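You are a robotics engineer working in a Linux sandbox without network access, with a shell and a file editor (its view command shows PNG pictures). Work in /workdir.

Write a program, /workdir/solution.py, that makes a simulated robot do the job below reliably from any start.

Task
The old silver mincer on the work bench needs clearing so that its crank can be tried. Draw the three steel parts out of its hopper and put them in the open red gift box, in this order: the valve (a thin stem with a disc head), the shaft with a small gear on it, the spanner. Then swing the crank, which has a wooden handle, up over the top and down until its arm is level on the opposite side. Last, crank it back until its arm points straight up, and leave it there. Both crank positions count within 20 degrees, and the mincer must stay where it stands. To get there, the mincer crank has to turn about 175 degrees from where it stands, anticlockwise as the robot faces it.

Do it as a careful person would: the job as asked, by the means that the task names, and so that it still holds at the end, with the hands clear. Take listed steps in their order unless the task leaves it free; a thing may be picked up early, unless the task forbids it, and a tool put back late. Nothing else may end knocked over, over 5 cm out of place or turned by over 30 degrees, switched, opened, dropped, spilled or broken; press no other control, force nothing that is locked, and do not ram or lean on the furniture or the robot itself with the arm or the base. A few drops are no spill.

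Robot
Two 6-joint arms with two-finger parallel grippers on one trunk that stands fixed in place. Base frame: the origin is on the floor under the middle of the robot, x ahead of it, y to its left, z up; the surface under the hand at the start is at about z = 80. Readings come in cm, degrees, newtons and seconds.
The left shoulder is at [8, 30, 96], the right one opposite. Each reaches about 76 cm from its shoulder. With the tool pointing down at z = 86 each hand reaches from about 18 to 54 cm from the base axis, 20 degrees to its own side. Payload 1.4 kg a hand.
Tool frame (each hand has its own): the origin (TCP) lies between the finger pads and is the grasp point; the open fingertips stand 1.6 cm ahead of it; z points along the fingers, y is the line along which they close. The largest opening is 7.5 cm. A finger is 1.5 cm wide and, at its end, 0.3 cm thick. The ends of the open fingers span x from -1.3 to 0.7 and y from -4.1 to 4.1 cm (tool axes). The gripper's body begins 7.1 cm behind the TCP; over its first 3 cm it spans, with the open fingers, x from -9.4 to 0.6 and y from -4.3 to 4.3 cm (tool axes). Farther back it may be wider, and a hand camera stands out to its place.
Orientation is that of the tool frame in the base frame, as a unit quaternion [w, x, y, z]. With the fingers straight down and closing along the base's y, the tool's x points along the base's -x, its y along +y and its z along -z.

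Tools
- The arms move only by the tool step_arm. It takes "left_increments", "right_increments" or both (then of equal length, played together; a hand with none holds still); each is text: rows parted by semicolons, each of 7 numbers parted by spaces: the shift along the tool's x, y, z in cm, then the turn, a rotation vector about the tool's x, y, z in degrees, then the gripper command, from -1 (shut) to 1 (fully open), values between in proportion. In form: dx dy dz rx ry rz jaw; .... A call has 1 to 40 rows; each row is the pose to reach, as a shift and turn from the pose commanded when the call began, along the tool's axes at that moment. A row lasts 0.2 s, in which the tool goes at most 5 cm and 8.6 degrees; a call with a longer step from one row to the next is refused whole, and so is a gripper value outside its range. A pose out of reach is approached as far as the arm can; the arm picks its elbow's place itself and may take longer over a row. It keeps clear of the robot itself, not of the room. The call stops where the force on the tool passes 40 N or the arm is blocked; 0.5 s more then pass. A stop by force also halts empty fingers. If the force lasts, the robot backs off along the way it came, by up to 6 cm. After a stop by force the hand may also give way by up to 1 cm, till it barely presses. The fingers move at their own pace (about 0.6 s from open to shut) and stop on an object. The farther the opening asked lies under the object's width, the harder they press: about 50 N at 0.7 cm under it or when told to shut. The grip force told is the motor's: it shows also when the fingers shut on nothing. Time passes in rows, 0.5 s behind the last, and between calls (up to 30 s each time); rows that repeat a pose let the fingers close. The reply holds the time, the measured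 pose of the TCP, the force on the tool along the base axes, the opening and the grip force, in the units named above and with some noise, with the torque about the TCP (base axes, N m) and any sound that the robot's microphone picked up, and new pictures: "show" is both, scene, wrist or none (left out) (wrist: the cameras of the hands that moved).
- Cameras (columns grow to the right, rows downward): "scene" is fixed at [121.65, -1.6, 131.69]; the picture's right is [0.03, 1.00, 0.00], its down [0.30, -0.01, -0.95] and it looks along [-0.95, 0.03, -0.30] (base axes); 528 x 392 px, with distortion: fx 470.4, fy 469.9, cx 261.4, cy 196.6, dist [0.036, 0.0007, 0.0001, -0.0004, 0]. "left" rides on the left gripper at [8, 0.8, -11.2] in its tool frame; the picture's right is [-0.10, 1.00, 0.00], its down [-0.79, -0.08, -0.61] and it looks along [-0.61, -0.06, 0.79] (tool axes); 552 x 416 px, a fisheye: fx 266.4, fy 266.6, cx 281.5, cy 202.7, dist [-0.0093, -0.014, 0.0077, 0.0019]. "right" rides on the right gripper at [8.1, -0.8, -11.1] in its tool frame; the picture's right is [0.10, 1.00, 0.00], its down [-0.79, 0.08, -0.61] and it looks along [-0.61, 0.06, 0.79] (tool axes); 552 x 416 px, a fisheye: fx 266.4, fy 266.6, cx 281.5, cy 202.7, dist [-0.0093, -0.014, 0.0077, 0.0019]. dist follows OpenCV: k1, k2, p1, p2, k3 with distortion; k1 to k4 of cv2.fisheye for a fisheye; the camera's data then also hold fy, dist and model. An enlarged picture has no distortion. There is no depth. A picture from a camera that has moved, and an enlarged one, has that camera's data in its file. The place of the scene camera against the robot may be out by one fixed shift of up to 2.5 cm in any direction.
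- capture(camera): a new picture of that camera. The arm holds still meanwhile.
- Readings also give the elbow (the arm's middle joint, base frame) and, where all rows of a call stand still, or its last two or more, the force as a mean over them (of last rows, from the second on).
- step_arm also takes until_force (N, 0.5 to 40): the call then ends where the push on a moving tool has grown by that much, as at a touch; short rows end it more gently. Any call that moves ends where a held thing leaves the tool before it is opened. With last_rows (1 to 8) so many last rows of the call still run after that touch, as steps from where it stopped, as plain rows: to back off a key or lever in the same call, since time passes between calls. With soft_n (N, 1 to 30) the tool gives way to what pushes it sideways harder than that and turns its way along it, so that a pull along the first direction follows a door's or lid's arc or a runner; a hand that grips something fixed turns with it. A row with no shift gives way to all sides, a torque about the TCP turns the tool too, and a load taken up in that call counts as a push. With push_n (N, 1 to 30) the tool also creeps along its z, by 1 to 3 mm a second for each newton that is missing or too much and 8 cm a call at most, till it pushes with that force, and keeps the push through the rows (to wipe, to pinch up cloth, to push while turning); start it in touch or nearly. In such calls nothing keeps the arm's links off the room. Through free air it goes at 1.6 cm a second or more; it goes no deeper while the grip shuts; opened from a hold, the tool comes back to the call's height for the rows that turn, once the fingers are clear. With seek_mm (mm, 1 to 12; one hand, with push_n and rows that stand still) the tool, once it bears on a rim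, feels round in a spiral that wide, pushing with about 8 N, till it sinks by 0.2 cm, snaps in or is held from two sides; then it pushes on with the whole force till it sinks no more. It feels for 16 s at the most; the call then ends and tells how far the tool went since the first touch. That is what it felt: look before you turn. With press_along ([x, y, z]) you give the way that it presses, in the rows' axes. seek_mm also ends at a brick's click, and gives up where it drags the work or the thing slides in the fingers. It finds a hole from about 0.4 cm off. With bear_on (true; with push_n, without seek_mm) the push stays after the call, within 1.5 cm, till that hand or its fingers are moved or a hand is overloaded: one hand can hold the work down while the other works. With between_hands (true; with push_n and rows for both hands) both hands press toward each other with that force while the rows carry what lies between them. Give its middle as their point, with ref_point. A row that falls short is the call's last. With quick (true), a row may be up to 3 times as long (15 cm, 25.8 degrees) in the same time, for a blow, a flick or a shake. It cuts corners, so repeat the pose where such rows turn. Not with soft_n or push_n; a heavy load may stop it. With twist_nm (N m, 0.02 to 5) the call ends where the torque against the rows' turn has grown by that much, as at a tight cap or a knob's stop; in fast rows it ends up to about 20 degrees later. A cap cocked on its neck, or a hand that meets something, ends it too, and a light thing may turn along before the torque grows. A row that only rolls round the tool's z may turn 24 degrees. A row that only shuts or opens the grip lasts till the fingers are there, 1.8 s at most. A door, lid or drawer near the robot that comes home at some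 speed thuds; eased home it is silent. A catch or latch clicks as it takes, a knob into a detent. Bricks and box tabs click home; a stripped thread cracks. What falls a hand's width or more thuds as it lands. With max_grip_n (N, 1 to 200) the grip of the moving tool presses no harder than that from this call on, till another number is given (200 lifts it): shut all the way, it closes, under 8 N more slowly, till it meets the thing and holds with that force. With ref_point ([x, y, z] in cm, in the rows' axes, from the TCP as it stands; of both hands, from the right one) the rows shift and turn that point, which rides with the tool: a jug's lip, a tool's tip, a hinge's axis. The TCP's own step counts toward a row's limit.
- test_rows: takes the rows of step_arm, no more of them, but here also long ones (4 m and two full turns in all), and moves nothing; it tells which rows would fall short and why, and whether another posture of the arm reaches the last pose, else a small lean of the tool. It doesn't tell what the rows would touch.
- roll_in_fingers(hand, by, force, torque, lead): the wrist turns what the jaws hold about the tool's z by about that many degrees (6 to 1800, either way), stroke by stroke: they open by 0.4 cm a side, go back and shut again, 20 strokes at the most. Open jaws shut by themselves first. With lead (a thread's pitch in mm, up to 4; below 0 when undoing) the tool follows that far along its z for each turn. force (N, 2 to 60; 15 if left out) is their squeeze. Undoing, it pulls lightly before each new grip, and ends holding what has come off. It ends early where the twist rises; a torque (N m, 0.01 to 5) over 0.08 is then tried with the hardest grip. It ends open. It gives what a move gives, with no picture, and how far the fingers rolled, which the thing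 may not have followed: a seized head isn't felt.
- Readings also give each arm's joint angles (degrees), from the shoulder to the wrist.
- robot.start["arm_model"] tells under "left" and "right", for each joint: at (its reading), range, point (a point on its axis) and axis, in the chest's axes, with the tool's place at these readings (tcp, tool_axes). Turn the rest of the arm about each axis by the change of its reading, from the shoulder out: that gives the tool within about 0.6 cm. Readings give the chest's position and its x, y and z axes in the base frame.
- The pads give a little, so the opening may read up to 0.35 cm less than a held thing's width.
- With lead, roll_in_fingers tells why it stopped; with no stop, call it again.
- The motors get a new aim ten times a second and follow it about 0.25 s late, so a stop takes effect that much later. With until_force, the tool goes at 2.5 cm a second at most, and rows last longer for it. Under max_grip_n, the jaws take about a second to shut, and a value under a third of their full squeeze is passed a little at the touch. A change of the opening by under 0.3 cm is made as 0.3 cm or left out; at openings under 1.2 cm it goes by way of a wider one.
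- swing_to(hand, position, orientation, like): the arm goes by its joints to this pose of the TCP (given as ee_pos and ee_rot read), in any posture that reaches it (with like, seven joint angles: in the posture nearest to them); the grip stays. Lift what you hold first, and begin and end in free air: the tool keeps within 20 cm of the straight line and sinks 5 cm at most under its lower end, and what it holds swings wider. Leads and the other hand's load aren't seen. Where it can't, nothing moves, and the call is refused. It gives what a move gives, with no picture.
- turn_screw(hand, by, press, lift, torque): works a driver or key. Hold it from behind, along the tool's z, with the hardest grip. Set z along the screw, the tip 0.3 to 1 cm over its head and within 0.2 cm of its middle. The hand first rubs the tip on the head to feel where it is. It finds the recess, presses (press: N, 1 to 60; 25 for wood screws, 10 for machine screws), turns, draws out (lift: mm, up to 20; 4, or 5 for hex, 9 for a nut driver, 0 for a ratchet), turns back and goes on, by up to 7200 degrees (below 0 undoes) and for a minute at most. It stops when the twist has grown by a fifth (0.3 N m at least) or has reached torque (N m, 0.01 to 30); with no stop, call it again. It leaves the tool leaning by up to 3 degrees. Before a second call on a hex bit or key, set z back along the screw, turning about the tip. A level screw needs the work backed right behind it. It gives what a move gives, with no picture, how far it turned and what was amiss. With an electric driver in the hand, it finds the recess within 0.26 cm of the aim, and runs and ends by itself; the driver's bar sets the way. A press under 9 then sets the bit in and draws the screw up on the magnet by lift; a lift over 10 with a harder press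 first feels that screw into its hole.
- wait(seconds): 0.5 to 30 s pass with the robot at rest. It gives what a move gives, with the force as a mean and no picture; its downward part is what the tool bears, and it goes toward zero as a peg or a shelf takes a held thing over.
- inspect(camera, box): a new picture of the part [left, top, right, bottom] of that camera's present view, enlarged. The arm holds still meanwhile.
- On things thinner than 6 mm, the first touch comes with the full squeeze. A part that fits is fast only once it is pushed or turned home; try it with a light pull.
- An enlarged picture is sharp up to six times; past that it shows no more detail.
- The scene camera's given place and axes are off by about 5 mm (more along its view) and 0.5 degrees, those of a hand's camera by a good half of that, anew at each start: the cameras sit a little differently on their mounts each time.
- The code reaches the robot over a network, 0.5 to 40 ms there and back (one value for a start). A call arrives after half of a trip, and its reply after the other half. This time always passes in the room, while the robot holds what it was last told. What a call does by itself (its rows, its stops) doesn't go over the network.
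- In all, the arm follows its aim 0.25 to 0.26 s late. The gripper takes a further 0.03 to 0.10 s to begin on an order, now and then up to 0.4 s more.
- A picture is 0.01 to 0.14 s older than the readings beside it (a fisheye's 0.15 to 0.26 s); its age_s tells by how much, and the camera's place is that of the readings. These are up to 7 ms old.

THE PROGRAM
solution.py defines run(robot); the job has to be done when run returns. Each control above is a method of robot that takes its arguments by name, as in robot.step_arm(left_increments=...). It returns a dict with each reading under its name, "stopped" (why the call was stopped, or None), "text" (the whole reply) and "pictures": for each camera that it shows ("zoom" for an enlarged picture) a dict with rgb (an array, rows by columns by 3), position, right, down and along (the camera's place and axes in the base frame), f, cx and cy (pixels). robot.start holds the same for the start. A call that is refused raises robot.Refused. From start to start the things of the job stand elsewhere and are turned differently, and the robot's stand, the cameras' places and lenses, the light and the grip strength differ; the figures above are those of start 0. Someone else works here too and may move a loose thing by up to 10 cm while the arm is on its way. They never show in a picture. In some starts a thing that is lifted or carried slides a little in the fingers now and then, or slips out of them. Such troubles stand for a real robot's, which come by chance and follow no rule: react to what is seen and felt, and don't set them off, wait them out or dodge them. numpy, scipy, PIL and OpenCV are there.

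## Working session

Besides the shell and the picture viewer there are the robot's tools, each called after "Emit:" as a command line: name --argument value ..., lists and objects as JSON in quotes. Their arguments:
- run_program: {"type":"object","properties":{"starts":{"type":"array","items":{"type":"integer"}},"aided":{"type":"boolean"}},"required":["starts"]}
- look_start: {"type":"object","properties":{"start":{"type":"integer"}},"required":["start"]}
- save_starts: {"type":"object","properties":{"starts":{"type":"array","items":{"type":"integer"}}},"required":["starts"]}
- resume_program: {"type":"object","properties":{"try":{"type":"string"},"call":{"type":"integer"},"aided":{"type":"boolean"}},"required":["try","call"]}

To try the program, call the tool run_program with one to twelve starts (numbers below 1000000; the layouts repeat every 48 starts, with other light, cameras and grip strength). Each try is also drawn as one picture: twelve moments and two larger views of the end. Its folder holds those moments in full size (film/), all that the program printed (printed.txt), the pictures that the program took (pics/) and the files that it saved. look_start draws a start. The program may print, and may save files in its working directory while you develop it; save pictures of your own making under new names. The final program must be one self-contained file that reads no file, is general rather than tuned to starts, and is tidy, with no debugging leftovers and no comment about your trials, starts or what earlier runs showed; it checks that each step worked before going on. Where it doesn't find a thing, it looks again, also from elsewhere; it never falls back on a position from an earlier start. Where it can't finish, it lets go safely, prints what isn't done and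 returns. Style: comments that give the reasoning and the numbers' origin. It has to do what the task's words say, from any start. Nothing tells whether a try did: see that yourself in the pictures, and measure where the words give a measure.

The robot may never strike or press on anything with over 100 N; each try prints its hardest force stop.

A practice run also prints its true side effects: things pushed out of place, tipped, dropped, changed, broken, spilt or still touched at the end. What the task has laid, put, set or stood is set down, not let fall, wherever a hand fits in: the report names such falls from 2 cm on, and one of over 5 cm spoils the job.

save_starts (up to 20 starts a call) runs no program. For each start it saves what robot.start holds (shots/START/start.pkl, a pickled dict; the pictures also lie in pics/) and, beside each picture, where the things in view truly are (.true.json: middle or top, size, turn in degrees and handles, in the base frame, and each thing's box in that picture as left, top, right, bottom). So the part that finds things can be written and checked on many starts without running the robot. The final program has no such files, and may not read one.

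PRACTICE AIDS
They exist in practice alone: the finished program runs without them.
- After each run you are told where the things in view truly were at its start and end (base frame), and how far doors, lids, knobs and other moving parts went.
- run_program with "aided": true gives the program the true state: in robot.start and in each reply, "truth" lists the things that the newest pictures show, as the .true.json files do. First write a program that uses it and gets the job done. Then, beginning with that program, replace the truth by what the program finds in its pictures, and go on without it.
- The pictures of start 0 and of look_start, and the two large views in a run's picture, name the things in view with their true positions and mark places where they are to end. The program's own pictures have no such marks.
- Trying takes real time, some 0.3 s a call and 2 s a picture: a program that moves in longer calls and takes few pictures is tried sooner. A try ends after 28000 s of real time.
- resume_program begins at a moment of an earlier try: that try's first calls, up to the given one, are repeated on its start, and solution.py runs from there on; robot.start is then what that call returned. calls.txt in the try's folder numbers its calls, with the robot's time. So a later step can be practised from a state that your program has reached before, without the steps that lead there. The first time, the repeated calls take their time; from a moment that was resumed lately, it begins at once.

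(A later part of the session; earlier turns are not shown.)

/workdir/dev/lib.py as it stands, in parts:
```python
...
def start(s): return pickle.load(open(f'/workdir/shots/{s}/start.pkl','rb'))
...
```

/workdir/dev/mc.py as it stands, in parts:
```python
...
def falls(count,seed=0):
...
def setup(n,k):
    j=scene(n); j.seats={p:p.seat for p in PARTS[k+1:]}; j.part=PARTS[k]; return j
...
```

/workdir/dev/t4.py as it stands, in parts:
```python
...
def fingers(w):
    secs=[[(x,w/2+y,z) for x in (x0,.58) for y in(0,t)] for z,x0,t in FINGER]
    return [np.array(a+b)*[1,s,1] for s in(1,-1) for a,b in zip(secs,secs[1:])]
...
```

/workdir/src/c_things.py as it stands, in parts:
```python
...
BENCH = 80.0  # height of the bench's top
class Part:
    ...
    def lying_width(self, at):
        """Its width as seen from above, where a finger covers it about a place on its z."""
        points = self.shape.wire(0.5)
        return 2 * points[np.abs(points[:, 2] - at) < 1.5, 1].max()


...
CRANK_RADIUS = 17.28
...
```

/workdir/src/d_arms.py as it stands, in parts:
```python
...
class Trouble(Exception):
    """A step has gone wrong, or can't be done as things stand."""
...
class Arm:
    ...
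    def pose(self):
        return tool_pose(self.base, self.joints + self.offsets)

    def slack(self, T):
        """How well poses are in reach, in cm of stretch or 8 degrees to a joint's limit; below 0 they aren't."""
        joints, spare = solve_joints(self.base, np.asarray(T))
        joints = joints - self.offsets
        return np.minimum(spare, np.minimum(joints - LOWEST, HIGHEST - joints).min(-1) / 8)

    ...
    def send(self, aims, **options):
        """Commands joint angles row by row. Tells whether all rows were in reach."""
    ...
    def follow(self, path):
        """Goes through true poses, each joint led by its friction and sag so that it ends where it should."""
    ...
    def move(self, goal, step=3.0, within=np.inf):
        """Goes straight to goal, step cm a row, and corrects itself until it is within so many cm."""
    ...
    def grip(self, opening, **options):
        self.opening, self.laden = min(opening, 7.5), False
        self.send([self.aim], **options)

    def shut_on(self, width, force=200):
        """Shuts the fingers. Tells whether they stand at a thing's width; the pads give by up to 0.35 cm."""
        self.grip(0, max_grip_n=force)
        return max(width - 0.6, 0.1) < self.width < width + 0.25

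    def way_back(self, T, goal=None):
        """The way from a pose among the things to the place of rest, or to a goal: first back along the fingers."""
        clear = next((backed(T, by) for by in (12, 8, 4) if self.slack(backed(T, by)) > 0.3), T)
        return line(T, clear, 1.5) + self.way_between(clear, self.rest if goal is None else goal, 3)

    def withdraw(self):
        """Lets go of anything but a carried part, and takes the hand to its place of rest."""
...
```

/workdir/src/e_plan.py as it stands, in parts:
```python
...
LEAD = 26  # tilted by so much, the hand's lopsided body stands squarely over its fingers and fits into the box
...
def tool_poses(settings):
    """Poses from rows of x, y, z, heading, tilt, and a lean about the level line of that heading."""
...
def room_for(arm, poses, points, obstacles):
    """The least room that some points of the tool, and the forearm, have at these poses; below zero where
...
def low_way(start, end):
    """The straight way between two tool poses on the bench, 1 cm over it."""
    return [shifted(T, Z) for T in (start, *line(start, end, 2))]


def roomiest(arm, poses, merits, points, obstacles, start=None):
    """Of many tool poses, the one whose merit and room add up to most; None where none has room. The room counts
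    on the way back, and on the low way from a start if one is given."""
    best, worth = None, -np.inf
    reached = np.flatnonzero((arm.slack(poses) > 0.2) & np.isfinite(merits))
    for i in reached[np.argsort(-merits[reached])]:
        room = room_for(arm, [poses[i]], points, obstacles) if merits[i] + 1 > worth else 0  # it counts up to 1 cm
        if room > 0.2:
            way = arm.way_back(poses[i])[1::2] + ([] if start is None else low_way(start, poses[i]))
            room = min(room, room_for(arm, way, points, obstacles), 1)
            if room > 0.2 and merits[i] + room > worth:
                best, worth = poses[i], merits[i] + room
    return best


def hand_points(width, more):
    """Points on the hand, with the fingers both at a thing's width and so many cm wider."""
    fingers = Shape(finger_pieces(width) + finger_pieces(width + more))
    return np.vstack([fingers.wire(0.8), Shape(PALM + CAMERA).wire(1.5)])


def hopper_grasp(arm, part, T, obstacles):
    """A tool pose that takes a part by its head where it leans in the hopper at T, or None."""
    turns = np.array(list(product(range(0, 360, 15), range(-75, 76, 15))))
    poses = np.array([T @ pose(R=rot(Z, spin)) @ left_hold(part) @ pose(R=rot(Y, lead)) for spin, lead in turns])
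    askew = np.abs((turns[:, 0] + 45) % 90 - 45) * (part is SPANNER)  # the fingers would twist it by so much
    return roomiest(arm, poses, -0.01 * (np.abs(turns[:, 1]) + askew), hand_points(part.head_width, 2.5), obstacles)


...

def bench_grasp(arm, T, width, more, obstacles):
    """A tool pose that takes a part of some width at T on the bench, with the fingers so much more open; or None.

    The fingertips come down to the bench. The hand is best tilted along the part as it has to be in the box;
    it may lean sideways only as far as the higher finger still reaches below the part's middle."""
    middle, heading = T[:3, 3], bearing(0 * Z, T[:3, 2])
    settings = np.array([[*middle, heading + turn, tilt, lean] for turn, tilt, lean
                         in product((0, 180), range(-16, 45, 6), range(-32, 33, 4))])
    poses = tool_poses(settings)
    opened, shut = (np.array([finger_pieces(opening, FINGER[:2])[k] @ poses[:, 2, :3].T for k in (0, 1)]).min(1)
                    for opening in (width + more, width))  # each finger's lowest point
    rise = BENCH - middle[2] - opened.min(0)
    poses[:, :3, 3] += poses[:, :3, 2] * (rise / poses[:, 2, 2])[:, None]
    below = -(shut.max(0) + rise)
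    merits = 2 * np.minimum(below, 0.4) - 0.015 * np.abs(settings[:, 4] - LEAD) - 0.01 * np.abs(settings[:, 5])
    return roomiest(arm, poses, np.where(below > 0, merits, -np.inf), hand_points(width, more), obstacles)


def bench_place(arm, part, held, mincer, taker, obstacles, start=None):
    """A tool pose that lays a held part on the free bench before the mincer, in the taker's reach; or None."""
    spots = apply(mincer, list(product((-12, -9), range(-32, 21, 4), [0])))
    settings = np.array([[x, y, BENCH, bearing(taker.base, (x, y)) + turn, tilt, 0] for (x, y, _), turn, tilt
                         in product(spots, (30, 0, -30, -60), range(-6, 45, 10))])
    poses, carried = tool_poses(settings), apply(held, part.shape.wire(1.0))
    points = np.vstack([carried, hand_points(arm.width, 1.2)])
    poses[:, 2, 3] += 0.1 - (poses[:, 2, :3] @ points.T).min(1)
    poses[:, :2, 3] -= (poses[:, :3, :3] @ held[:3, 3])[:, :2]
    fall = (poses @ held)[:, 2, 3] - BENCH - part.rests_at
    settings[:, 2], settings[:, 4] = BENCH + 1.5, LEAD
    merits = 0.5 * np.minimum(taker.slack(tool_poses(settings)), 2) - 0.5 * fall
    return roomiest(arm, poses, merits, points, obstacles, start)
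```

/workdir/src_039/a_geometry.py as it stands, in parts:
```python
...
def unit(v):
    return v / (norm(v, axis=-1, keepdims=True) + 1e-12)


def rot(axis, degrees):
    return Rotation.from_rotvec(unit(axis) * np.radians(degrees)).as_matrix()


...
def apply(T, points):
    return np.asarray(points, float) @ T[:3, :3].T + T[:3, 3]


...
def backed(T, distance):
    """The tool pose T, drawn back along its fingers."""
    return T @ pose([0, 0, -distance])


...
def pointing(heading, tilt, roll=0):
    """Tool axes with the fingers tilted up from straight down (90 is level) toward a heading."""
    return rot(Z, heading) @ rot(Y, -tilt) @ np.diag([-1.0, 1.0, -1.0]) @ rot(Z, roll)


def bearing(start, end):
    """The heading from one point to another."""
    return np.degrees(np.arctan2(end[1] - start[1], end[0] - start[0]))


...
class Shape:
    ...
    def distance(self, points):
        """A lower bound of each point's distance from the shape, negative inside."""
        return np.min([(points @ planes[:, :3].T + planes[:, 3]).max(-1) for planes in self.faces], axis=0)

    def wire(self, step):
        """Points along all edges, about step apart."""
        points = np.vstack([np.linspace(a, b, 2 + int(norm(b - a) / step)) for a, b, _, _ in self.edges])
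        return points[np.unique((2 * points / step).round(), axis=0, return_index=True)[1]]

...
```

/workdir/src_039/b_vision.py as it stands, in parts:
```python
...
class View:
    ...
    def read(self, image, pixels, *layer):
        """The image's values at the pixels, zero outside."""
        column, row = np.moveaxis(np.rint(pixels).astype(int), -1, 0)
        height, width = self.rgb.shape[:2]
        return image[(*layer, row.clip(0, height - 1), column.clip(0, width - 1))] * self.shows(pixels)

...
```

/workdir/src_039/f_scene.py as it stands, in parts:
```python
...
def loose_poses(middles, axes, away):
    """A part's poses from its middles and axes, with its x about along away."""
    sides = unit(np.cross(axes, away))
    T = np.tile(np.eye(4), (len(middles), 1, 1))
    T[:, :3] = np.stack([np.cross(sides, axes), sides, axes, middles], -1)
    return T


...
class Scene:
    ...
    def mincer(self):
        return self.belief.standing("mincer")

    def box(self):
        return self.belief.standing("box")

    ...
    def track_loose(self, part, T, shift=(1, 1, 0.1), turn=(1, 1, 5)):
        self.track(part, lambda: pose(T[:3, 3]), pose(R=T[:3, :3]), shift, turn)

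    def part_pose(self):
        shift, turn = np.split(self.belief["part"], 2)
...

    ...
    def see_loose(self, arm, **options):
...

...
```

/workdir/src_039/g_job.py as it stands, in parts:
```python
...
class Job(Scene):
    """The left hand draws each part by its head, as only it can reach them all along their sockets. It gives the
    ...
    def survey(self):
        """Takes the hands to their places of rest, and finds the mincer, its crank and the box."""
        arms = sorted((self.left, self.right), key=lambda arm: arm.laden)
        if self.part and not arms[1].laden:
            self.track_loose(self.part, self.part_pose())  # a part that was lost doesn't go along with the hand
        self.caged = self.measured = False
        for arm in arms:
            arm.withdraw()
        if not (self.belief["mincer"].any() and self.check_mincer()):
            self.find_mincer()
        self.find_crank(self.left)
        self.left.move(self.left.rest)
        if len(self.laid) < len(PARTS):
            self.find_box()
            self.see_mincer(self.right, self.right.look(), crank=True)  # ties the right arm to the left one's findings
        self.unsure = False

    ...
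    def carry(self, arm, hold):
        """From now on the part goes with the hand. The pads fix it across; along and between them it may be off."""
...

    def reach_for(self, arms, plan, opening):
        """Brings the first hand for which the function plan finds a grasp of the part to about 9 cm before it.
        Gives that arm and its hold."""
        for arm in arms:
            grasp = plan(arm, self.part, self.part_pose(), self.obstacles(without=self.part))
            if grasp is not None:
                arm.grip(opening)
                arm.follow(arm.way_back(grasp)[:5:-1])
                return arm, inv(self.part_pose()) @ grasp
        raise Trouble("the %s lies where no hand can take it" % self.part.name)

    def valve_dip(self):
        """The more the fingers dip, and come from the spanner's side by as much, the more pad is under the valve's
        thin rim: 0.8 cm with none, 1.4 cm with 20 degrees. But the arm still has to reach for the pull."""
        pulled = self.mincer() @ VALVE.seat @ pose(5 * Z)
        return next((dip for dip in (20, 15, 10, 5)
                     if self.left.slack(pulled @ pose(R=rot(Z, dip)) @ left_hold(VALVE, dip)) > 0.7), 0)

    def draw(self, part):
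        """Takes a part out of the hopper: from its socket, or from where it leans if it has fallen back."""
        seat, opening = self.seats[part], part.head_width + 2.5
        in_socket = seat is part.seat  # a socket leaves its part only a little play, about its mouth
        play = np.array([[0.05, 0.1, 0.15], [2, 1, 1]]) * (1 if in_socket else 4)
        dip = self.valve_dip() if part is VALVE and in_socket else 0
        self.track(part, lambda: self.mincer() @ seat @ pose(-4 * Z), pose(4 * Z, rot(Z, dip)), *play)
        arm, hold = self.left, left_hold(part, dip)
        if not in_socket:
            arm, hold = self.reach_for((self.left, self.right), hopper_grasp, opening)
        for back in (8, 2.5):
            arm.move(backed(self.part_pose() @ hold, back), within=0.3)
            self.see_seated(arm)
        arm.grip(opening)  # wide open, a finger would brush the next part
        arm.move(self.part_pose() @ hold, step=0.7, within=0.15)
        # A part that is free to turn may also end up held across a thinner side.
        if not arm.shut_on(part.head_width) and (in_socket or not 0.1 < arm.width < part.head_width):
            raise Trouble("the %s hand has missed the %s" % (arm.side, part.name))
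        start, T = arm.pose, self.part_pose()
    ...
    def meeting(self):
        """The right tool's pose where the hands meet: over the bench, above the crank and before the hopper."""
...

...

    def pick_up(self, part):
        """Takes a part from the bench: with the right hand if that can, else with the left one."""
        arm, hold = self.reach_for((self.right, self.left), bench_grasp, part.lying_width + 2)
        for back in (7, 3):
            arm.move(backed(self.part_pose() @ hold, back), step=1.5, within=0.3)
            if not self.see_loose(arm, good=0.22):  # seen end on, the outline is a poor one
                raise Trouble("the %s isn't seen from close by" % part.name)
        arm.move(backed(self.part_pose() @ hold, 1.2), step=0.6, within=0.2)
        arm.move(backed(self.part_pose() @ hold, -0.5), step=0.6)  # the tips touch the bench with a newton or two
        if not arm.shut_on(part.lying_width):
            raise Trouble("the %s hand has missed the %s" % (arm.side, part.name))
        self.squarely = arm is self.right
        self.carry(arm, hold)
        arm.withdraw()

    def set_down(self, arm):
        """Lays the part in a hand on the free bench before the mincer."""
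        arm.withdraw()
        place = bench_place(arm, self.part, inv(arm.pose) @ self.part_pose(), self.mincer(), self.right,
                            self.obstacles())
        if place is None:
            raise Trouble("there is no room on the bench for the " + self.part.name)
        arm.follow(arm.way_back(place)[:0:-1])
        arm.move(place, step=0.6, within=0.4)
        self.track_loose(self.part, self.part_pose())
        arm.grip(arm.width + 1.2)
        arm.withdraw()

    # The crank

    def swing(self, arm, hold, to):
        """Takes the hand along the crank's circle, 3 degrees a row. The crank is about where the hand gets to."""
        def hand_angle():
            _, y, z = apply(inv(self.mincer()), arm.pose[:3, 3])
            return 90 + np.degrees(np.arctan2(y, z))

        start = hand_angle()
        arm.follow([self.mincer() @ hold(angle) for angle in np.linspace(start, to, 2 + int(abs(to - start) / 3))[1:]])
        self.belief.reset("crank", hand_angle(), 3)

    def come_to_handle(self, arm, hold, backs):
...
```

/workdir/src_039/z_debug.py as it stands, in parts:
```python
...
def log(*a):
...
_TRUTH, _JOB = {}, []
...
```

View /tmp/m.png

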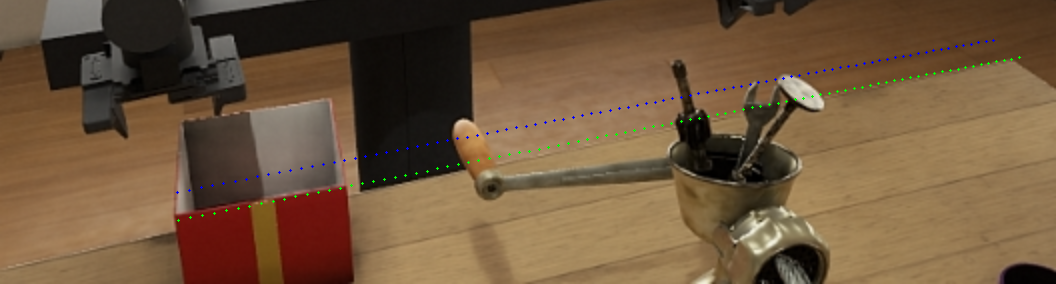

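```bash
cd /workdir; python - <<'E'
def sub(f,a,b):
    s=open(f).read(); assert s.count(a)==1,(f,a,s.count(a)); open(f,'w').write(s.replace(a,b))
f='src/e_plan.py'
sub(f,'''            way = arm.way_back(poses[i])[1::2] + ([] if start is None else low_way(start, poses[i]))
''','''            way = arm.way_back(poses[i]) + ([] if start is None else low_way(start, poses[i])[1:])
''')
sub(f,'''def hopper_grasp(arm, part, T, obstacles):
    """A tool pose that takes a part by its head where it leans in the hopper at T, or None."""
''','''def laden_points(arm, part, held):
    """Points on a hand and on the part that it holds, with the fingers also as they are to let go of it."""
    return np.vstack([apply(held, part.shape.wire(1.0)), hand_points(arm.width, 1.2)])


def hopper_grasp(arms, part, T, obstacles):
    """The first arm that can take a part by its head where it leans in the hopper at T, and its tool's pose."""
''')
sub(f,'''    return roomiest(arm, poses, -0.01 * (np.abs(turns[:, 1]) + askew), hand_points(part.head_width, 2.5), obstacles)
''','''    for arm in arms:
        grasp = roomiest(arm, poses, -0.01 * (np.abs(turns[:, 1]) + askew), hand_points(part.head_width, 2.5),
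                         obstacles)
        if grasp is not None:
            return arm, grasp
    raise Trouble("the %s leans where no hand can take it" % part.name)
''')
sub(f,'''def bench_grasp(arm, T, width, more, obstacles):
    """A tool pose that takes a part of some width at T on the bench, with the fingers so much more open; or None.
''','''def bench_pose(arm, T, width, more, obstacles):
    """A tool pose that takes a part of some width at T on the bench, with the fingers so much more open; or None.
''')
s=open(f).read(); a=s.index('def bench_place')
s=s[:a]+'''def bench_grasp(arms, part, T, obstacles):
    """The plainest way to take a part that lies on the bench at T: the arm, its tool's pose and opening, and the
    part's pose in the shut fingers. Under the crank or beside the box, a hand may only get at an end of the part,
    or come at it askew, so that the closing fingers turn it."""
    for skew, arm, at in product((0, 20, -20, 40, -40), arms, (part.waist_at, -4.5, 4.5)):
        spot = pose(apply(T, at * Z), rot(Z, skew) @ T[:3, :3])
        turned, width = spot @ pose(-at * Z), part.lying_width(at)
        more = 2 + 3 * np.tan(np.radians(abs(skew)))  # a pad reaches 1.5 cm along the part from the grasp point
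        if not skew or obstacles.distance(apply(turned, part.shape.wire(1.0))).min() > 0:
            grasp = bench_pose(arm, spot, width, more, obstacles)
            if grasp is not None:
                return arm, grasp, width + more, inv(grasp) @ turned, (skew, arm, at) == (0, arms[0], part.waist_at)
    raise Trouble("the %s lies where no hand can take it" % part.name)


def bench_place(arm, part, held, mincer, taker, obstacles, start=None):
    """A tool pose that lays a held part on the free bench before the mincer, in the taker's reach; or None.
    The part's ends stay on the bench, whose edge is 18 cm before the pivot, and best away from the handle."""
    spots = apply(mincer, list(product((-12, -9), range(-32, 21, 4), [0])))
    settings = np.array([[x, y, BENCH, bearing(taker.base, (x, y)) + turn, tilt, 0] for (x, y, _), turn, tilt
                         in product(spots, (30, 0, -30, -60), range(-16, 45, 6))])
    poses, points = tool_poses(settings), laden_points(arm, part, held)
    poses[:, 2, 3] += 0.1 - (poses[:, 2, :3] @ points.T).min(1)
    poses[:, :2, 3] -= (poses[:, :3, :3] @ held[:3, 3])[:, :2]
    fall = (poses @ held)[:, 2, 3] - BENCH - part.rests_at
    aside = np.abs(settings[:, 1] - mincer[1, 3] + CRANK_RADIUS)
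    settings[:, 2], settings[:, 4] = BENCH + 1.5, LEAD
    merits = 0.5 * np.minimum(taker.slack(tool_poses(settings)), 2) - fall + 0.05 * np.minimum(aside, 9)
    return roomiest(arm, poses, np.where(fall < fall.min() + 1, merits, -np.inf), points, obstacles, start)

'''
open(f,'w').write(s)

f='src/g_job.py'
s=open(f).read(); a=s.index('    def reach_for'); b=s.index('    def valve_dip')
s=s[:a]+'''    def reach_for(self, arm, grasp, opening):
        """Brings a hand to about 9 cm before a grasp of the part. Gives that grasp in the part's frame."""
        arm.grip(opening)
        arm.follow(arm.way_back(grasp)[:5:-1])
        return inv(self.part_pose()) @ grasp

'''+s[b:]
a=s.index('    def pick_up'); b=s.index('    # The crank\n')
s=s[:a]+'''    def pick_up(self, part):
        """Takes a part from the bench. Only with a plain grasp of the right hand does it go on to be measured."""
        obstacles = self.obstacles()
        arm, grasp, opening, held, plain = bench_grasp((self.right, self.left), part, self.part_pose(), obstacles)
        hold = self.reach_for(arm, grasp, opening)
        for back in (7, 3):
            arm.move(backed(self.part_pose() @ hold, back), step=1.5, within=0.3)
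            if not self.see_loose(arm, good=0.22):  # seen end on, the outline is a poor one
                raise Trouble("the %s isn't seen from close by" % part.name)
        arm.move(backed(self.part_pose() @ hold, 1.2), step=0.6, within=0.2)
        arm.move(backed(self.part_pose() @ hold, -0.5), step=0.6)  # the tips touch the bench with a newton or two
        by_waist = arm.shut_on(part.lying_width(part.waist_at))
        if not 0.1 < arm.width < opening - 1:
            raise Trouble("the %s hand has missed the %s" % (arm.side, part.name))
        self.carry(arm, inv(held))
        way = arm.way_back(arm.pose, self.meeting())
        self.squarely = plain and by_waist and room_for(arm, way[2:], laden_points(arm, part, held), obstacles) > 0.2
        if self.squarely:
            arm.follow(way)

    def set_down(self, arm):
        """Lays the part in a hand on the free bench before the mincer. One that is still on the bench is drawn
        there under the crank, if there is room for that."""
        plan = partial(bench_place, arm, self.part, inv(arm.pose) @ self.part_pose(), self.mincer(), self.right,
                       self.obstacles())
        place = plan(arm.pose) if arm.pose[2, 3] < BENCH + 4 else None
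        if place is not None:
            arm.follow(low_way(arm.pose, place))
        else:
            arm.withdraw()
            place = plan()
            if place is None:
                raise Trouble("there is no room on the bench for the " + self.part.name)
            arm.follow(arm.way_back(place)[:0:-1])
        arm.move(place, step=0.6, within=0.4)
        self.track_loose(self.part, self.part_pose())
        arm.grip(arm.width + 1.2)
        arm.withdraw()

'''+s[b:]
open(f,'w').write(s)
sub(f,'''            arm, hold = self.reach_for((self.left, self.right), hopper_grasp, opening)
''','''            arm, grasp = hopper_grasp((self.left, self.right), part, self.part_pose(), self.obstacles(without=part))
            hold = self.reach_for(arm, grasp, opening)
''')
E
cd dev; cat > mc3.py <<'E'
from mc import *
import collections
def plan(j,T):
    part,ob=j.part,j.obstacles()
    try: arm,g,op,held,plain=bench_grasp((j.right,j.left),part,T,ob)
    except Trouble: return None,'',None
    at=inv(held)[2,3]; arm.width=min((part.lying_width(a) for a in [min((part.waist_at,-4.5,4.5),key=lambda a:abs(a-at))]))-0.15
    pts=laden_points(arm,part,held); tag='%s at %.1f open %.1f room %.1f'%(arm.side,at,op,room_for(arm,[g,*arm.way_back(g)],hand_points(arm.width,op-arm.width),ob))
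    if plain and room_for(arm,arm.way_back(g,j.meeting())[2:],pts,ob)>0.2: return 'meet',tag,None
    p=bench_place(arm,part,held,j.mincer(),j.right,ob,g)
    if p is not None: return 'drag',tag,p@held
    r=room_for(arm,arm.way_back(g)[1:],pts,ob); p=bench_place(arm,part,held,j.mincer(),j.right,ob)
    return 'rest' if r>0.1 else 'resthit',tag+' lift %.1f'%r,p@held
if __name__=='__main__':
  c=collections.Counter()
  for n,k,T in falls(200)[int(sys.argv[1])::2]:
    j=setup(n,k); t=time.time(); r=plan(j,T); t=time.time()-t; then=''
    if r[2] is not None:
        P=r[2]; ax=unit(P[:3,2]*[1,1,0]); s=np.radians(j.part.slope)
        T2=loose_poses(np.array([[*P[:2,3],80+j.part.rests_at]]),np.array([np.cos(s)*ax+np.sin(s)*Z]),-Z)[0]
        then=plan(j,T2)[0]
    c[r[0],then]+=1
    if r[0] not in ('meet',None): print(n,j.part.name,(inv(j.mincer())@T)[:2,3],'yaw %.0f'%bearing(0*Z,T[:3,2]),'px',j.mincer()[0,3].round(),*r[:2],then,'' if r[2] is None else (inv(j.mincer())@r[2])[:3,3]+[0,0,10.7-j.part.rests_at],'%.1fs'%t,flush=True)
  print(c)
E
export OMP_NUM_THREADS=1 OPENBLAS_NUM_THREADS=1; (timeout 570 python mc3.py 0 > /tmp/a0 &  timeout 570 python mc3.py 1 > /tmp/a1; wait); cat /tmp/a0; grep -E "rest|Counter" /tmp/a1
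```

```text
21 shaft [-4.61 -8.83] yaw -146 px 65.0 drag right at -3.4 open 2.9 room 0.2 meet [-12.    -8.     0.13] 0.4s
30 shaft [ -1.75 -10.08] yaw -120 px 60.0 drag right at 4.8 open 2.9 room 0.3 meet [-12.     0.     0.13] 1.3s
11 spanner [ -6.66 -19.02] yaw 141 px 60.0 resthit right at 4.9 open 4.3 room 0.2 lift -0.2 meet [-12.   -24.     0.92] 0.6s
47 spanner [ -5.24 -12.24] yaw 9 px 60.0 drag right at -5.7 open 5.4 room 0.5 meet [-12.   -8.    0.1] 1.6s
31 shaft [  0.98 -29.62] yaw -135 px 65.0 drag right at 4.5 open 2.9 room 0.5 meet [-12.   -24.     0.14] 7.6s
27 shaft [  1.55 -10.6 ] yaw 3 px 60.0 drag right at -5.6 open 3.9 room 0.5 meet [-12.    -8.     0.14] 1.8s
19 spanner [-5.38 -7.27] yaw -127 px 65.0 drag right at 0.6 open 4.0 room 0.3 meet [-12.    -8.     0.13] 0.6s
7 spanner [  4.6  -22.58] yaw 65 px 60.0 drag right at -1.4 open 4.0 room 0.4 meet [ -9.   -28.     0.13] 8.8s
12 shaft [ 0.72 -7.07] yaw 179 px 55.0 drag right at 5.3 open 2.9 room 0.3 meet [-9.    0.    0.14] 1.0s
17 spanner [-4.57 -6.7 ] yaw -57 px 60.0 drag left at -2.0 open 2.9 room 0.4 meet [-12.    -4.     0.13] 0.5s
25 shaft [-2.41 -6.32] yaw 177 px 60.0 drag right at 4.8 open 2.9 room 1.1 meet [-9.   -8.    0.14] 1.0s
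44 spanner [-5.52 -1.53] yaw -115 px 65.0 drag right at 0.6 open 4.0 room 0.6 meet [-12.    -8.     0.13] 1.0s
6 shaft [ 1.53 -9.33] yaw -147 px 60.0 drag right at 5.6 open 2.9 room 0.8 meet [-9.   -4.    0.13] 1.0s
9 shaft [ -4.53 -12.66] yaw 49 px 55.0 drag right at -4.9 open 2.9 room 0.8 meet [-9.    8.    0.13] 1.6s
2 shaft [ -6.25 -14.48] yaw 1 px 65.0 drag right at -4.9 open 2.9 room 1.0 meet [-9.   -8.    0.14] 0.6s
28 spanner [ -1.89 -10.74] yaw 172 px 60.0 drag right at 5.7 open 4.3 room 0.9 meet [-12.   -4.    0.1] 0.3s
45 shaft [ -2.72 -12.09] yaw 153 px 65.0 drag right at 4.8 open 2.9 room 1.1 meet [-9.   -8.    0.14] 0.4s
6 spanner [ -9.07 -19.52] yaw -151 px 60.0 drag right at 5.3 open 4.3 room 1.2 meet [-12.  -20.    0.1] 2.0s
15 shaft [ -7.79 -23.93] yaw -168 px 60.0 drag right at -4.3 open 2.9 room 0.4 meet [ -9.   -24.     0.24] 4.9s
18 spanner [11.47  8.08] yaw 129 px 60.0 drag left at 5.5 open 5.4 room 1.8 meet [-12.    4.    0.1] 6.5s
45 shaft [ -3.91 -19.22] yaw 30 px 65.0 drag right at -5.2 open 2.9 room 1.0 meet [-12.   -28.     0.14] 0.5s
20 valve [  2.98 -18.  ] yaw 66 px 60.0 drag right at -0.1 open 3.6 room 0.3 meet [-12.   -24.     0.11] 0.7sTraceback (most recent call last):
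  File "/workdir/dev/mc3.py", line 17, in <module>
    j=setup(n,k); t=time.time(); r=plan(j,T); t=time.time()-t; then=''
                                   ~~~~^^^^^
  File "/workdir/dev/mc3.py", line 13, in plan
    return 'rest' if r>0.1 else 'resthit',tag+' lift %.1f'%r,p@held
                                                             ~^~~~~
ValueError: matmul: Input operand 0 does not have enough dimensions (has 0, gufunc core with signature (n?,k),(k,m?)->(n?,m?) requires 1)
Traceback (most recent call last):
  File "/workdir/dev/mc3.py", line 17, in <module>
    j=setup(n,k); t=time.time(); r=plan(j,T); t=time.time()-t; then=''
                                   ~~~~^^^^^
  File "/workdir/dev/mc3.py", line 13, in plan
    return 'rest' if r>0.1 else 'resthit',tag+' lift %.1f'%r,p@held
                                                             ~^~~~~
ValueError: matmul: Input operand 0 does not have enough dimensions (has 0, gufunc core with signature (n?,k),(k,m?)->(n?,m?) requires 1)
```

```bash
cd /workdir; sed -i 's/return roomiest(arm, poses, np.where(fall < fall.min() + 1, merits, -np.inf), points, obstacles, start)/return roomiest(arm, poses, merits, points, obstacles, start)/' src/e_plan.py; cd dev; export OMP_NUM_THREADS=1 OPENBLAS_NUM_THREADS=1; (timeout 570 python mc3.py 0 > /tmp/a0 &  timeout 570 python mc3.py 1 > /tmp/a1; wait); tail -n +23 /tmp/a0;  cat /tmp/a1
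```

```text
14 valve [ -1.98 -18.42] yaw 121 px 55.0 drag right at 4.7 open 5.4 room 0.4 meet [-12.   -12.     2.16] 3.8s
25 spanner [ -5.83 -19.6 ] yaw 95 px 60.0 drag right at -0.9 open 2.9 room 0.5 meet [-12.   -24.     0.26] 1.3s
9 valve [  9.92 -10.68] yaw -9 px 55.0 rest right at -0.8 open 5.1 room 0.7 lift 0.7 meet [-9.    8.    0.13] 46.2s
45 spanner [ -4.72 -21.83] yaw 122 px 65.0 drag right at 4.1 open 6.9 room 0.6 meet [-12.  -24.    0.1] 1.1s
45 shaft [ -8.49 -13.67] yaw 110 px 65.0 drag right at -0.2 open 4.4 room 1.2 meet [-12.    -8.     1.54] 3.3s
0 spanner [-6.24  6.18] yaw -28 px 55.0 drag left at -1.3 open 2.9 room 1.6 meet [-9.  -4.   0.1] 0.2s
26 spanner [  4.55 -23.72] yaw 165 px 60.0 drag right at -0.0 open 2.9 room 0.6 meet [-12.   -28.     0.13] 0.7s
46 shaft [ -6.15 -19.4 ] yaw 65 px 65.0 drag right at -4.8 open 2.9 room 1.0 meet [-12.   -32.     0.14] 0.9s
Counter({('meet', ''): 56, ('drag', 'meet'): 29, (None, ''): 14, ('rest', 'meet'): 1})
35 spanner [ -2.31 -11.13] yaw 5 px 65.0 drag right at -5.4 open 2.9 room 0.9 meet [-12.    -8.     0.13] 0.4s
2 spanner [-4.65 -0.21] yaw 70 px 65.0 drag left at -3.2 open 4.0 room 0.8 meet [-12.    -8.     0.13] 0.8s
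6 spanner [ -9.49 -14.98] yaw -153 px 60.0 drag right at 5.7 open 4.3 room 1.2 meet [-12.   -8.    0.1] 0.8s
14 valve [ -4.31 -17.12] yaw -20 px 55.0 drag right at -4.7 open 3.6 room 0.2 meet [-12.   -12.     2.25] 5.4s
44 valve [ -3.66 -12.95] yaw -15 px 65.0 drag right at -5.3 open 2.5 room 1.1 meet [-12.   -8.    0.1] 0.7s
20 shaft [ -6.39 -14.04] yaw -21 px 60.0 drag right at -5.1 open 2.9 room 1.3 meet [-9.   -8.    0.14] 1.0s
9 spanner [ -3.02 -14.84] yaw 5 px 55.0 drag right at -4.9 open 5.4 room 0.3 meet [-12.    -8.     1.22] 3.8s
18 spanner [-0.5  -0.63] yaw 99 px 60.0 drag left at 4.7 open 4.3 room 0.4 meet [-12.   -4.    0.1] 0.3s
43 shaft [ -2.25 -14.17] yaw 131 px 55.0 drag right at -4.8 open 2.9 room 0.4 meet [-12.   -28.     0.24] 1.9s
47 spanner [ -0.16 -12.54] yaw 137 px 60.0 drag right at 5.7 open 6.9 room 0.3 meet [-9.  -8.   0.1] 1.0s
47 shaft [ -5.57 -18.5 ] yaw -178 px 60.0 drag right at -4.0 open 2.9 room 0.9 meet [-12.   -28.     0.14] 0.9s
34 spanner [ -6.8  -12.13] yaw -144 px 55.0 drag left at -0.3 open 4.0 room 0.5 meet [-12.     4.     1.74] 16.3s
12 shaft [-0.58 -3.52] yaw -34 px 55.0 drag right at -5.2 open 2.9 room 1.1 meet [-12.    -4.     0.13] 1.1s
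28 shaft [ -0.87 -19.75] yaw 27 px 60.0 drag right at -5.1 open 2.9 room 0.7 meet [-12.   -28.     0.12] 0.8s
17 spanner [ -5.97 -20.21] yaw -67 px 60.0 drag right at -4.9 open 2.9 room 0.6 meet [-12.    -8.     2.23] 1.1s
5 valve [ 0.28 -4.29] yaw 161 px 60.0 drag right at 5.1 open 5.4 room 0.6 meet [-9.   -8.    0.13] 0.4s
29 valve [ -3.74 -23.42] yaw 121 px 65.0 resthit right at 0.4 open 2.5 room 0.5 lift -0.5 meet [-12.   -12.     2.49] 10.1s
1 valve [ -9.38 -21.1 ] yaw 156 px 65.0 drag right at 5.1 open 5.4 room 0.6 meet [-12.    -8.     0.13] 0.8s
24 valve [ -1.93 -16.39] yaw 140 px 55.0 drag right at 4.6 open 5.4 room 0.6 meet [-12.    -4.     2.62] 3.9s
22 shaft [ -1.74 -17.81] yaw -14 px 65.0 drag left at -5.6 open 2.9 room 0.9 meet [-12.    -8.     0.13] 0.9s
21 shaft [-1.37 -8.56] yaw 89 px 65.0 drag left at 4.9 open 2.9 room 0.4 meet [-12.    -4.     0.14] 1.3s
38 spanner [ -8.65 -18.59] yaw 64 px 60.0 drag right at -5.3 open 2.9 room 1.1 meet [-12.  -28.    0.1] 2.0s
17 shaft [ 0.33 -7.06] yaw 101 px 60.0 drag right at 4.5 open 2.9 room 0.4 meet [-12.    -8.     0.32] 1.3s
27 valve [1.91 5.39] yaw 35 px 60.0 drag left at -0.4 open 2.5 room 0.4 meet [-12.     0.     0.14] 4.3s
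45 shaft [-3.7  -8.89] yaw 62 px 65.0 drag right at -4.6 open 2.9 room 0.8 meet [-12.    -4.     0.14] 1.2s
29 valve [-2.2  -8.61] yaw -93 px 65.0 drag left at -0.3 open 2.5 room 0.9 meet [-12.    -4.     0.16] 1.6s
Counter({('meet', ''): 60, ('drag', 'meet'): 25, (None, ''): 14, ('resthit', 'meet'): 1})
```

```bash
cd /workdir; cat dev/mk.sh dev/final.sh; cat dev/sm.py | head -40; bash dev/mk.sh; python -c "import solution"
```

```text
#!/bin/bash
cd /workdir; cat src/[a-y]_*.py src/z_debug.py "$@" > solution.py
#!/bin/bash
cd /workdir; cat src/[a-y]_*.py | sed -e :a -e '/^\n*$/{$d;N;ba' -e '}' > solution.py
import sys,glob,re,collections
V='-v' in sys.argv; Q='-q' in sys.argv
for pat in [a for a in sys.argv[1:] if a[0]!='-']:
  for run in sorted(glob.glob('/workdir/runs/%s*'%pat)):
    print('==',run.split('/')[-1]); q=collections.defaultdict(list); t=0; notes=collections.defaultdict(list)
    for l in open(run+'/log.txt'):
        m=re.match(r'  fit (\d+) (\w+) q ([\d.]+) n (\d+).*chi ([\d.]+)',l)
        if m:
            if m[2]!="search_part": q[m[2]].append('%s%s'%(m[3][2:],'(#%s chi%.0f)'%(m[1],float(m[5])) if float(m[3])<.33 or float(m[5])>20 else ''))
            continue
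        m=re.match(r'\s+([\d.]+) [lr] n',l)
        if m: t=m[1]; continue
        m=re.match(r'  move (\w+) (\w+) \[(.*?)\] err \[(.*?)\]',l)
        if m:
            if sum(float(x)**2 for x in m[4].split())>(1.6**2): print('  ',t,l.strip()[:120])
            continue
        if l.startswith("DIST"): notes["dist"].append("#%s:%s"%(l.split()[1],l.split()[2][2:])) if float(l.split()[2])>.09 else None; continue
        m=re.match(r'NOTE (laying|seems_slid|descend|find_crank|swing|push_crank|search_floor) (.*)',l)
        if m:
            if m[2]!='None': notes[m[1]].append(re.sub(r'np.float64|, array.*|[()]','',m[2]).replace(', ','>'))
            continue
        if re.match(r'(STOP|TROUBLE|REACH|HEARD|FAULT|NOTE find_part|NOTE set_down|.*Error'+('|NOTE|> )' if V else ')'),l): print('  ',t,l.strip()[:170])
    print('   ',' | '.join('%s %s'%(k,' '.join(v)) for k,v in notes.items()))
    for k,v in q.items():
        v=v if Q else [x for x in v if '#' in x]
        if v: print('   ',k,' '.join(v))
```

Emit:
run_program --starts '[9628,9615,9609]' --aided true

```text
start 9628: the program ran to its end; ended at 302 s after 226 calls; force stops 0; side effects: none; picture: runs/041_start9628/film.png
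truly, at the start (base frame, cm): engine valve middle [68.3, 10.3, 97.8], turned 65.0 degrees; gift box middle [62.7, -26.2, 84.8], turned 76.0 degrees; pinion shaft middle [64.8, 6.8, 98.0], turned 65.0 degrees; old spanner middle [67.0, 10.2, 97.5], turned 65.0 degrees; mincer crank middle [57.6, -1.6, 91.9], turned to -56.8 degrees (shut 0.0, open 360.0); tag drawer middle [60.7, 25.5, 66.9], slid to 0.0 (shut 0.0, open 32.0); strap drawer middle [60.7, -25.0, 66.9], slid to 0.0 (shut 0.0, open 32.0); ribbon bracelet middle [72.5, 34.0, 81.1], turned -90.0 degrees; mincer ornament middle [70.8, 9.9, 87.8], turned 90.0 degrees; leather key fob middle [75.0, -20.9, 80.3], turned -90.0 degrees; brown fob rivet middle [75.0, -19.5, 81.0], slid to 0.0 (shut 0.0, open 0.3); mincer ring nut middle [72.3, 10.1, 90.7], turned to 0.0 degrees (shut 0.0, open 120.0); brown fob key ring middle [75.0, -16.8, 80.3], turned to -0.1 degrees (shut -120.0, open 120.0); sponge middle [75.0, 50.0, 81.6]; care card middle [73.5, -7.2, 80.1], turned -90.0 degrees; ribbon bracelet middle [82.5, -30.0, 81.2], turned -90.0 degrees
truly, at the end (base frame, cm): gift box middle [62.7, -26.2, 84.8], turned 76.0 degrees; pinion shaft middle [63.0, -27.1, 81.5], turned 89.0 degrees; old spanner middle [63.3, -24.6, 81.3], turned -11.0 degrees; mincer crank middle [57.5, 10.5, 102.4], turned to 28.0 degrees (shut 0.0, open 360.0); mincer ornament middle [70.7, 9.8, 87.8], turned 88.0 degrees; mincer ring nut middle [72.3, 9.9, 90.7], turned to 0.0 degrees (shut 0.0, open 120.0); ribbon bracelet middle [72.5, 34.0, 81.1], turned -90.0 degrees; corded bracelet middle [75.0, -39.0, 80.8], turned -90.0 degrees; leather strap middle [71.5, -60.0, 80.2], turned -92.0 degrees; tag drawer middle [60.7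, 25.5, 66.9], slid to 0.0 (shut 0.0, open 32.0); sponge middle [75.0, 50.0, 81.6]
truly, parts that move: mincer crank turns from 0 (shut) to 360 (open) degrees: -56.8 at the start, -57.3 to 115.9 on the way, 28 at the end; tag drawer slides from 0 (shut) to 320 (open) mm: 0 at the start, 0 to 0 on the way, 0 at the end; strap drawer slides from 0 (shut) to 320 (open) mm: 0 at the start, 0 to 0 on the way, 0 at the end; brown fob rivet slides from 0 (shut) to 3 (open) mm: 0 at the start, 0 to 0 on the way, 0 at the end; mincer ring nut turns from 0 (shut) to 120 (open) degrees: 0 at the start, 0 to 0 on the way, 0 at the end; brown fob key ring turns from -120 (shut) to 120 (open) degrees: -0.1 at the start, -0.1 to -0.1 on the way, -0.1 at the end; teal fob rivet slides from 0 (shut) to 3 (open) mm: 0 at the start, 0 to 0 on the way, 0 at the end; teal fob key ring turns from -120 (shut) to 120 (open) degrees: -0.1 at the start, -0.1 to -0.1 on the way, -0.1 at the end
Done: the three parts are in the gift box, and the crank has been over and stands upright.

start 9615: the program ran to its end; ended at 297 s after 218 calls; force stops 0; side effects: none; picture: runs/041_start9615/film.png
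truly, at the start (base frame, cm): engine valve middle [68.3, 0.3, 97.8], turned 65.0 degrees; gift box middle [48.9, -36.3, 84.8], turned -103.0 degrees; pinion shaft middle [64.8, -3.2, 98.0], turned 65.0 degrees; old spanner middle [67.0, 0.2, 97.5], turned 65.0 degrees; mincer crank middle [57.6, -11.6, 91.9], turned to -56.8 degrees (shut 0.0, open 360.0); tag drawer middle [60.7, 15.5, 66.9], slid to 0.0 (shut 0.0, open 32.0); ribbon bracelet middle [72.5, 24.0, 81.1], turned -90.0 degrees; sponge middle [75.0, 40.0, 81.6]; strap drawer middle [60.7, -35.0, 66.9], slid to 0.0 (shut 0.0, open 32.0); mincer ornament middle [70.8, -0.1, 87.8], turned 90.0 degrees; mincer ring nut middle [72.3, 0.1, 90.7], turned to 0.0 degrees (shut 0.0, open 120.0)
truly, at the end (base frame, cm): engine valve middle [48.7, -35.8, 81.4], turned -81.0 degrees; gift box middle [48.9, -36.3, 84.8], turned -103.0 degrees; pinion shaft middle [48.0, -38.1, 81.6], turned 55.0 degrees; old spanner middle [49.4, -33.6, 81.3], turned -8.0 degrees; mincer crank middle [57.5, 0.3, 102.4], turned to 27.2 degrees (shut 0.0, open 360.0); ribbon bracelet middle [72.5, 24.0, 81.1], turned -90.0 degrees; corded bracelet middle [75.0, -49.0, 80.8], turned -90.0 degrees; sponge middle [75.0, 40.0, 81.6]; leather key fob middle [75.0, -30.9, 80.3], turned -90.0 degrees; mincer ornament middle [70.7, -0.2, 87.8], turned 88.0 degrees; brown fob key ring middle [75.0, -26.8, 80.3], turned to -0.1 degrees (shut -120.0, open 120.0); mincer ring nut middle [72.2, -0.1, 90.7], turned to 0.0 degrees (shut 0.0, open 120.0); strap drawer middle [60.7, -35.0, 66.9], slid to 0.0 (shut 0.0, open 32.0); ribbon bracelet middle [82.5, -40.0, 81.2], turned -90.0 degrees
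truly, parts that move: mincer crank turns from 0 (shut) to 360 (open) degrees: -56.8 at the start, -57.1 to 114.2 on the way, 27.2 at the end; tag drawer slides from 0 (shut) to 320 (open) mm: 0 at the start, 0 to 0 on the way, 0 at the end; strap drawer slides from 0 (shut) to 320 (open) mm: 0 at the start, 0 to 0 on the way, 0 at the end; mincer ring nut turns from 0 (shut) to 120 (open) degrees: 0 at the start, 0 to 0 on the way, 0 at the end; brown fob rivet slides from 0 (shut) to 3 (open) mm: 0 at the start, 0 to 0 on the way, 0 at the end; brown fob key ring turns from -120 (shut) to 120 (open) degrees: -0.1 at the start, -0.1 to -0.1 on the way, -0.1 at the end; teal fob rivet slides from 0 (shut) to 3 (open) mm: 0 at the start, 0 to 0 on the way, 0 at the end; teal fob key ring turns from -120 (shut) to 120 (open) degrees: -0.1 at the start, -0.1 to -0.1 on the way, -0.1 at the end
Done: the three parts are in the gift box, and the crank has been over and stands upright.

start 9609: the program ran to its end; ended at 372 s after 263 calls; force stops 0; side effects: none; picture: runs/041_start9609/film.png
truly, at the start (base frame, cm): engine valve middle [63.3, 0.3, 97.8], turned 65.0 degrees; gift box middle [54.7, -43.7, 84.8], turned 75.0 degrees; pinion shaft middle [59.8, -3.2, 98.0], turned 65.0 degrees; old spanner middle [62.0, 0.2, 97.5], turned 65.0 degrees; mincer crank middle [52.6, -11.6, 91.9], turned to -56.8 degrees (shut 0.0, open 360.0); strap drawer middle [55.7, -35.0, 66.9], slid to 0.0 (shut 0.0, open 32.0); ribbon bracelet middle [67.5, 24.0, 81.1], turned -90.0 degrees; tag drawer middle [55.7, 15.5, 66.9], slid to 0.0 (shut 0.0, open 32.0); leather key fob middle [70.0, -30.9, 80.3], turned -90.0 degrees; brown fob key ring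 middle [70.0, -26.8, 80.3], turned to -0.1 degrees (shut -120.0, open 120.0); sponge middle [70.0, 40.0, 81.6]; care card middle [68.5, -17.2, 80.1], turned -90.0 degrees; corded bracelet middle [70.0, -49.0, 80.8], turned -90.0 degrees; mincer ornament middle [65.8, -0.1, 87.8], turned 90.0 degrees; leather key fob middle [76.5, -30.9, 80.3], turned -90.0 degrees; ribbon bracelet middle [77.5, -40.0, 81.2], turned -90.0 degrees
truly, at the end (base frame, cm): engine valve middle [53.7, -45.0, 81.4], turned -81.0 degrees; gift box middle [54.7, -43.7, 84.8], turned 75.0 degrees; pinion shaft middle [55.0, -40.7, 81.5], turned -89.0 degrees; old spanner middle [54.9, -43.0, 81.0], turned -106.0 degrees; mincer crank middle [52.5, 1.4, 102.4], turned to 31.3 degrees (shut 0.0, open 360.0); ribbon bracelet middle [67.5, 24.0, 81.1], turned -90.0 degrees; corded bracelet middle [70.0, -49.0, 80.8], turned -90.0 degrees; sponge middle [70.0, 40.0, 81.6]; mincer ornament middle [65.7, -0.3, 87.8], turned 87.0 degrees; leather key fob middle [70.0, -30.9, 80.3], turned -90.0 degrees; mincer ring nut middle [67.2, -0.2, 90.7], turned to 0.0 degrees (shut 0.0, open 120.0); strap drawer middle [55.7, -35.0, 66.9], slid to 0.0 (shut 0.0, open 32.0)
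truly, parts that move: mincer crank turns from 0 (shut) to 360 (open) degrees: -56.8 at the start, -57.3 to 113.3 on the way, 31.3 at the end; strap drawer slides from 0 (shut) to 320 (open) mm: 0 at the start, 0 to 0 on the way, 0 at the end; tag drawer slides from 0 (shut) to 320 (open) mm: 0 at the start, 0 to 0 on the way, 0 at the end; brown fob key ring turns from -120 (shut) to 120 (open) degrees: -0.1 at the start, -0.1 to -0.1 on the way, -0.1 at the end; mincer ring nut turns from 0 (shut) to 120 (open) degrees: 0 at the start, 0 to 0 on the way, 0 at the end; teal fob key ring turns from -120 (shut) to 120 (open) degrees: -0.1 at the start, -0.1 to -0.1 on the way, -0.1 at the end; brown fob rivet slides from 0 (shut) to 3 (open) mm: 0 at the start, 0 to 0 on the way, 0 at the end; teal fob rivet slides from 0 (shut) to 3 (open) mm: 0 at the start, 0 to 0 on the way, 0 at the end
Trouble: the part has slipped out of the right hand
Done: the three parts are in the gift box, and the crank has been over and stands upright.
```

```bash
cd /workdir; python dev/sm.py 041_start9609; grep -n -B14 -A3 "^STOP" runs/041_start9609/log.txt | cut -c1-170
```

```text
== 041_start9609
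   198.2 STOP the part has slipped out of the right hand [ 46.69 -16.53 106.34]
   198.2 TROUBLE in lay Trouble('the part has slipped out of the right hand')
   253.2 NOTE find_part ('spanner at [47.99 -6.49 80.2 ] axis [0.38 0.93 0.03]', 'bench')
    find_crank 5.4 5.0 5.4 45.0 93.5 | laying 0.85 0.85 0.83 0.83 0.79 0.77 0.94 | descend 0.3 -0.1 0.3 0.2 -0.3 -0.1 | seems_slid 0.019>np.False_ 0.009>np.False_ 0.024>np.False_ | dist #45:39 #78:18 #79:16 #125:42 #143:14 | search_floor True True False | swing 55>48.8 94>91.5 135>135.4 179>178.9 129>136.2 90>90.6 | push_crank 176.8 94.0
    see_mincer 28(#170 chi4)
    see_held 50(#132 chi26)
293-     193.3 l n1 p [ 47.83  -2.89 110.93] w 4.85/4.8 g 0 F [-1.6  1.2 -0.3] lead [-0.25  0.26  0.19 -0.25 -0.03 -0.21]  
294-     194.7 l n4 p [ 43.63   1.23 111.36] w 4.85/4.8 g 0 F [ 3.6 -3.   1.8] lead [ 0.16 -0.76  0.88 -0.39 -0.16 -0.21]  
295-  move left hand_over [ 43.61   1.37 110.97] err [ 0.02 -0.14  0.39] 0.2 slack 6.2
296-     195.6 l n1 p [ 43.61   1.25 111.43] w 7.50/7.5 g 0 F [ 2.7 -2.  -0.2] lead [ 0.15 -0.65  0.87 -0.4  -0.13 -0.2 ]  
297-> measure_in_right
298-  fit 100 see_held q 0.54 n 256 score 100 d [0.12 0.02 0.19] [-0.47 -0.61 -0.32] chi 0.3 (0.9s)
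299-  fit 101 see_held q 0.56 n 97 score 39 d [-0.09  0.23 -0.12] [0.6  0.17 0.24] chi 1.8 (0.1s)
300-  fit 102 see_held q 0.62 n 158 score 73 d [ 0.1  -0.17  0.12] [-0.2  -0.03 -0.31] chi 0.9 (0.2s)
301-     198.2 l n4 p [ 41.49  11.19 113.64] w 7.50/7.5 g 0 F [ 2.  -1.8 -0.1] lead [ 0.3  -0.38  0.45  0.36 -0.53 -0.39]  
302-  move left measure_in_right [ 41.53  11.16 113.47] err [-0.03  0.03  0.17] 0.5 slack 5.5
303-NOTE measure_in_right [ 0.01 -0.1   0.05 -0.14 -0.03 -0.18]
304-> lay spanner
305-> laying spanner  0.43000000000000005
306-NOTE laying 0.77
307:STOP the part has slipped out of the right hand [ 46.69 -16.53 106.34]
308-TROUBLE in lay Trouble('the part has slipped out of the right hand')
309-> survey
310-     203.4 l n1 p [ 41.49  11.21 113.64] w 7.50/7.5 g 0 F [-0.1  0.1 -0.1] lead [ 0.29 -0.34  0.41  0.38 -0.6  -0.3 ]  
```

```bash
cd /workdir; cat > dev/x_slip3.py <<'E'

# practice fault: each part is let go once over the crank, to rehearse the awkward pick-ups
_lay3 = Job.lay
_F = dict(rng=None, done=set())
def lay3(self, part):
    if part.name not in _F['done']:
        arm = self.right; _F['done'].add(part.name)
        if _F['rng'] is None: _F['rng'] = np.random.default_rng(int(arm.robot.start['pictures']['scene']['rgb'].astype(int).sum()) + SALT)
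        spot = apply(self.mincer(), [_F['rng'].uniform(-7, -3), _F['rng'].choice([-8, -10, -12, -22]), 14.5])
        if norm(spot[:2] - self.box()[:2, 3]) < 13: spot = apply(self.mincer(), [-4, -7, 14.5])
        arm.move(pose(spot, pointing(30, 70)))
        log('FAULT drop', part.name, 'at', apply(inv(self.mincer()), self.part_pose()[:3, 3]))
        arm.robot.step_arm(right_increments='0 0 0 0 0 0 %.2f' % ((arm.width + 1.5) / 3.75 - 1))
        arm.robot.wait(seconds=1)
        arm.send([arm.aim])
    return _lay3(self, part)
Job.lay = lay3
_bg = bench_grasp
def bench_grasp(arms, part, T, ob):
    t = time.time(); j = _JOB[0]
    try: r = _bg(arms, part, T, ob)
    except Trouble: log('FAULT nograsp', (inv(j.mincer()) @ T)[:2, 3], bearing(0 * Z, T[:3, 2])); raise
    log('FAULT grasp', (inv(j.mincer()) @ T)[:2, 3], 'yaw %.0f' % bearing(0 * Z, T[:3, 2]), r[0].side, 'at %.1f open %.1f' % (inv(r[3])[2, 3], r[2]), r[4], 'z', r[1][:3, 2], '%.0fs' % (time.time() - t)); return r
SALT = 0
E
bash dev/mk.sh dev/x_slip3.py; python -c "import solution"
```

```text
(no output)
```

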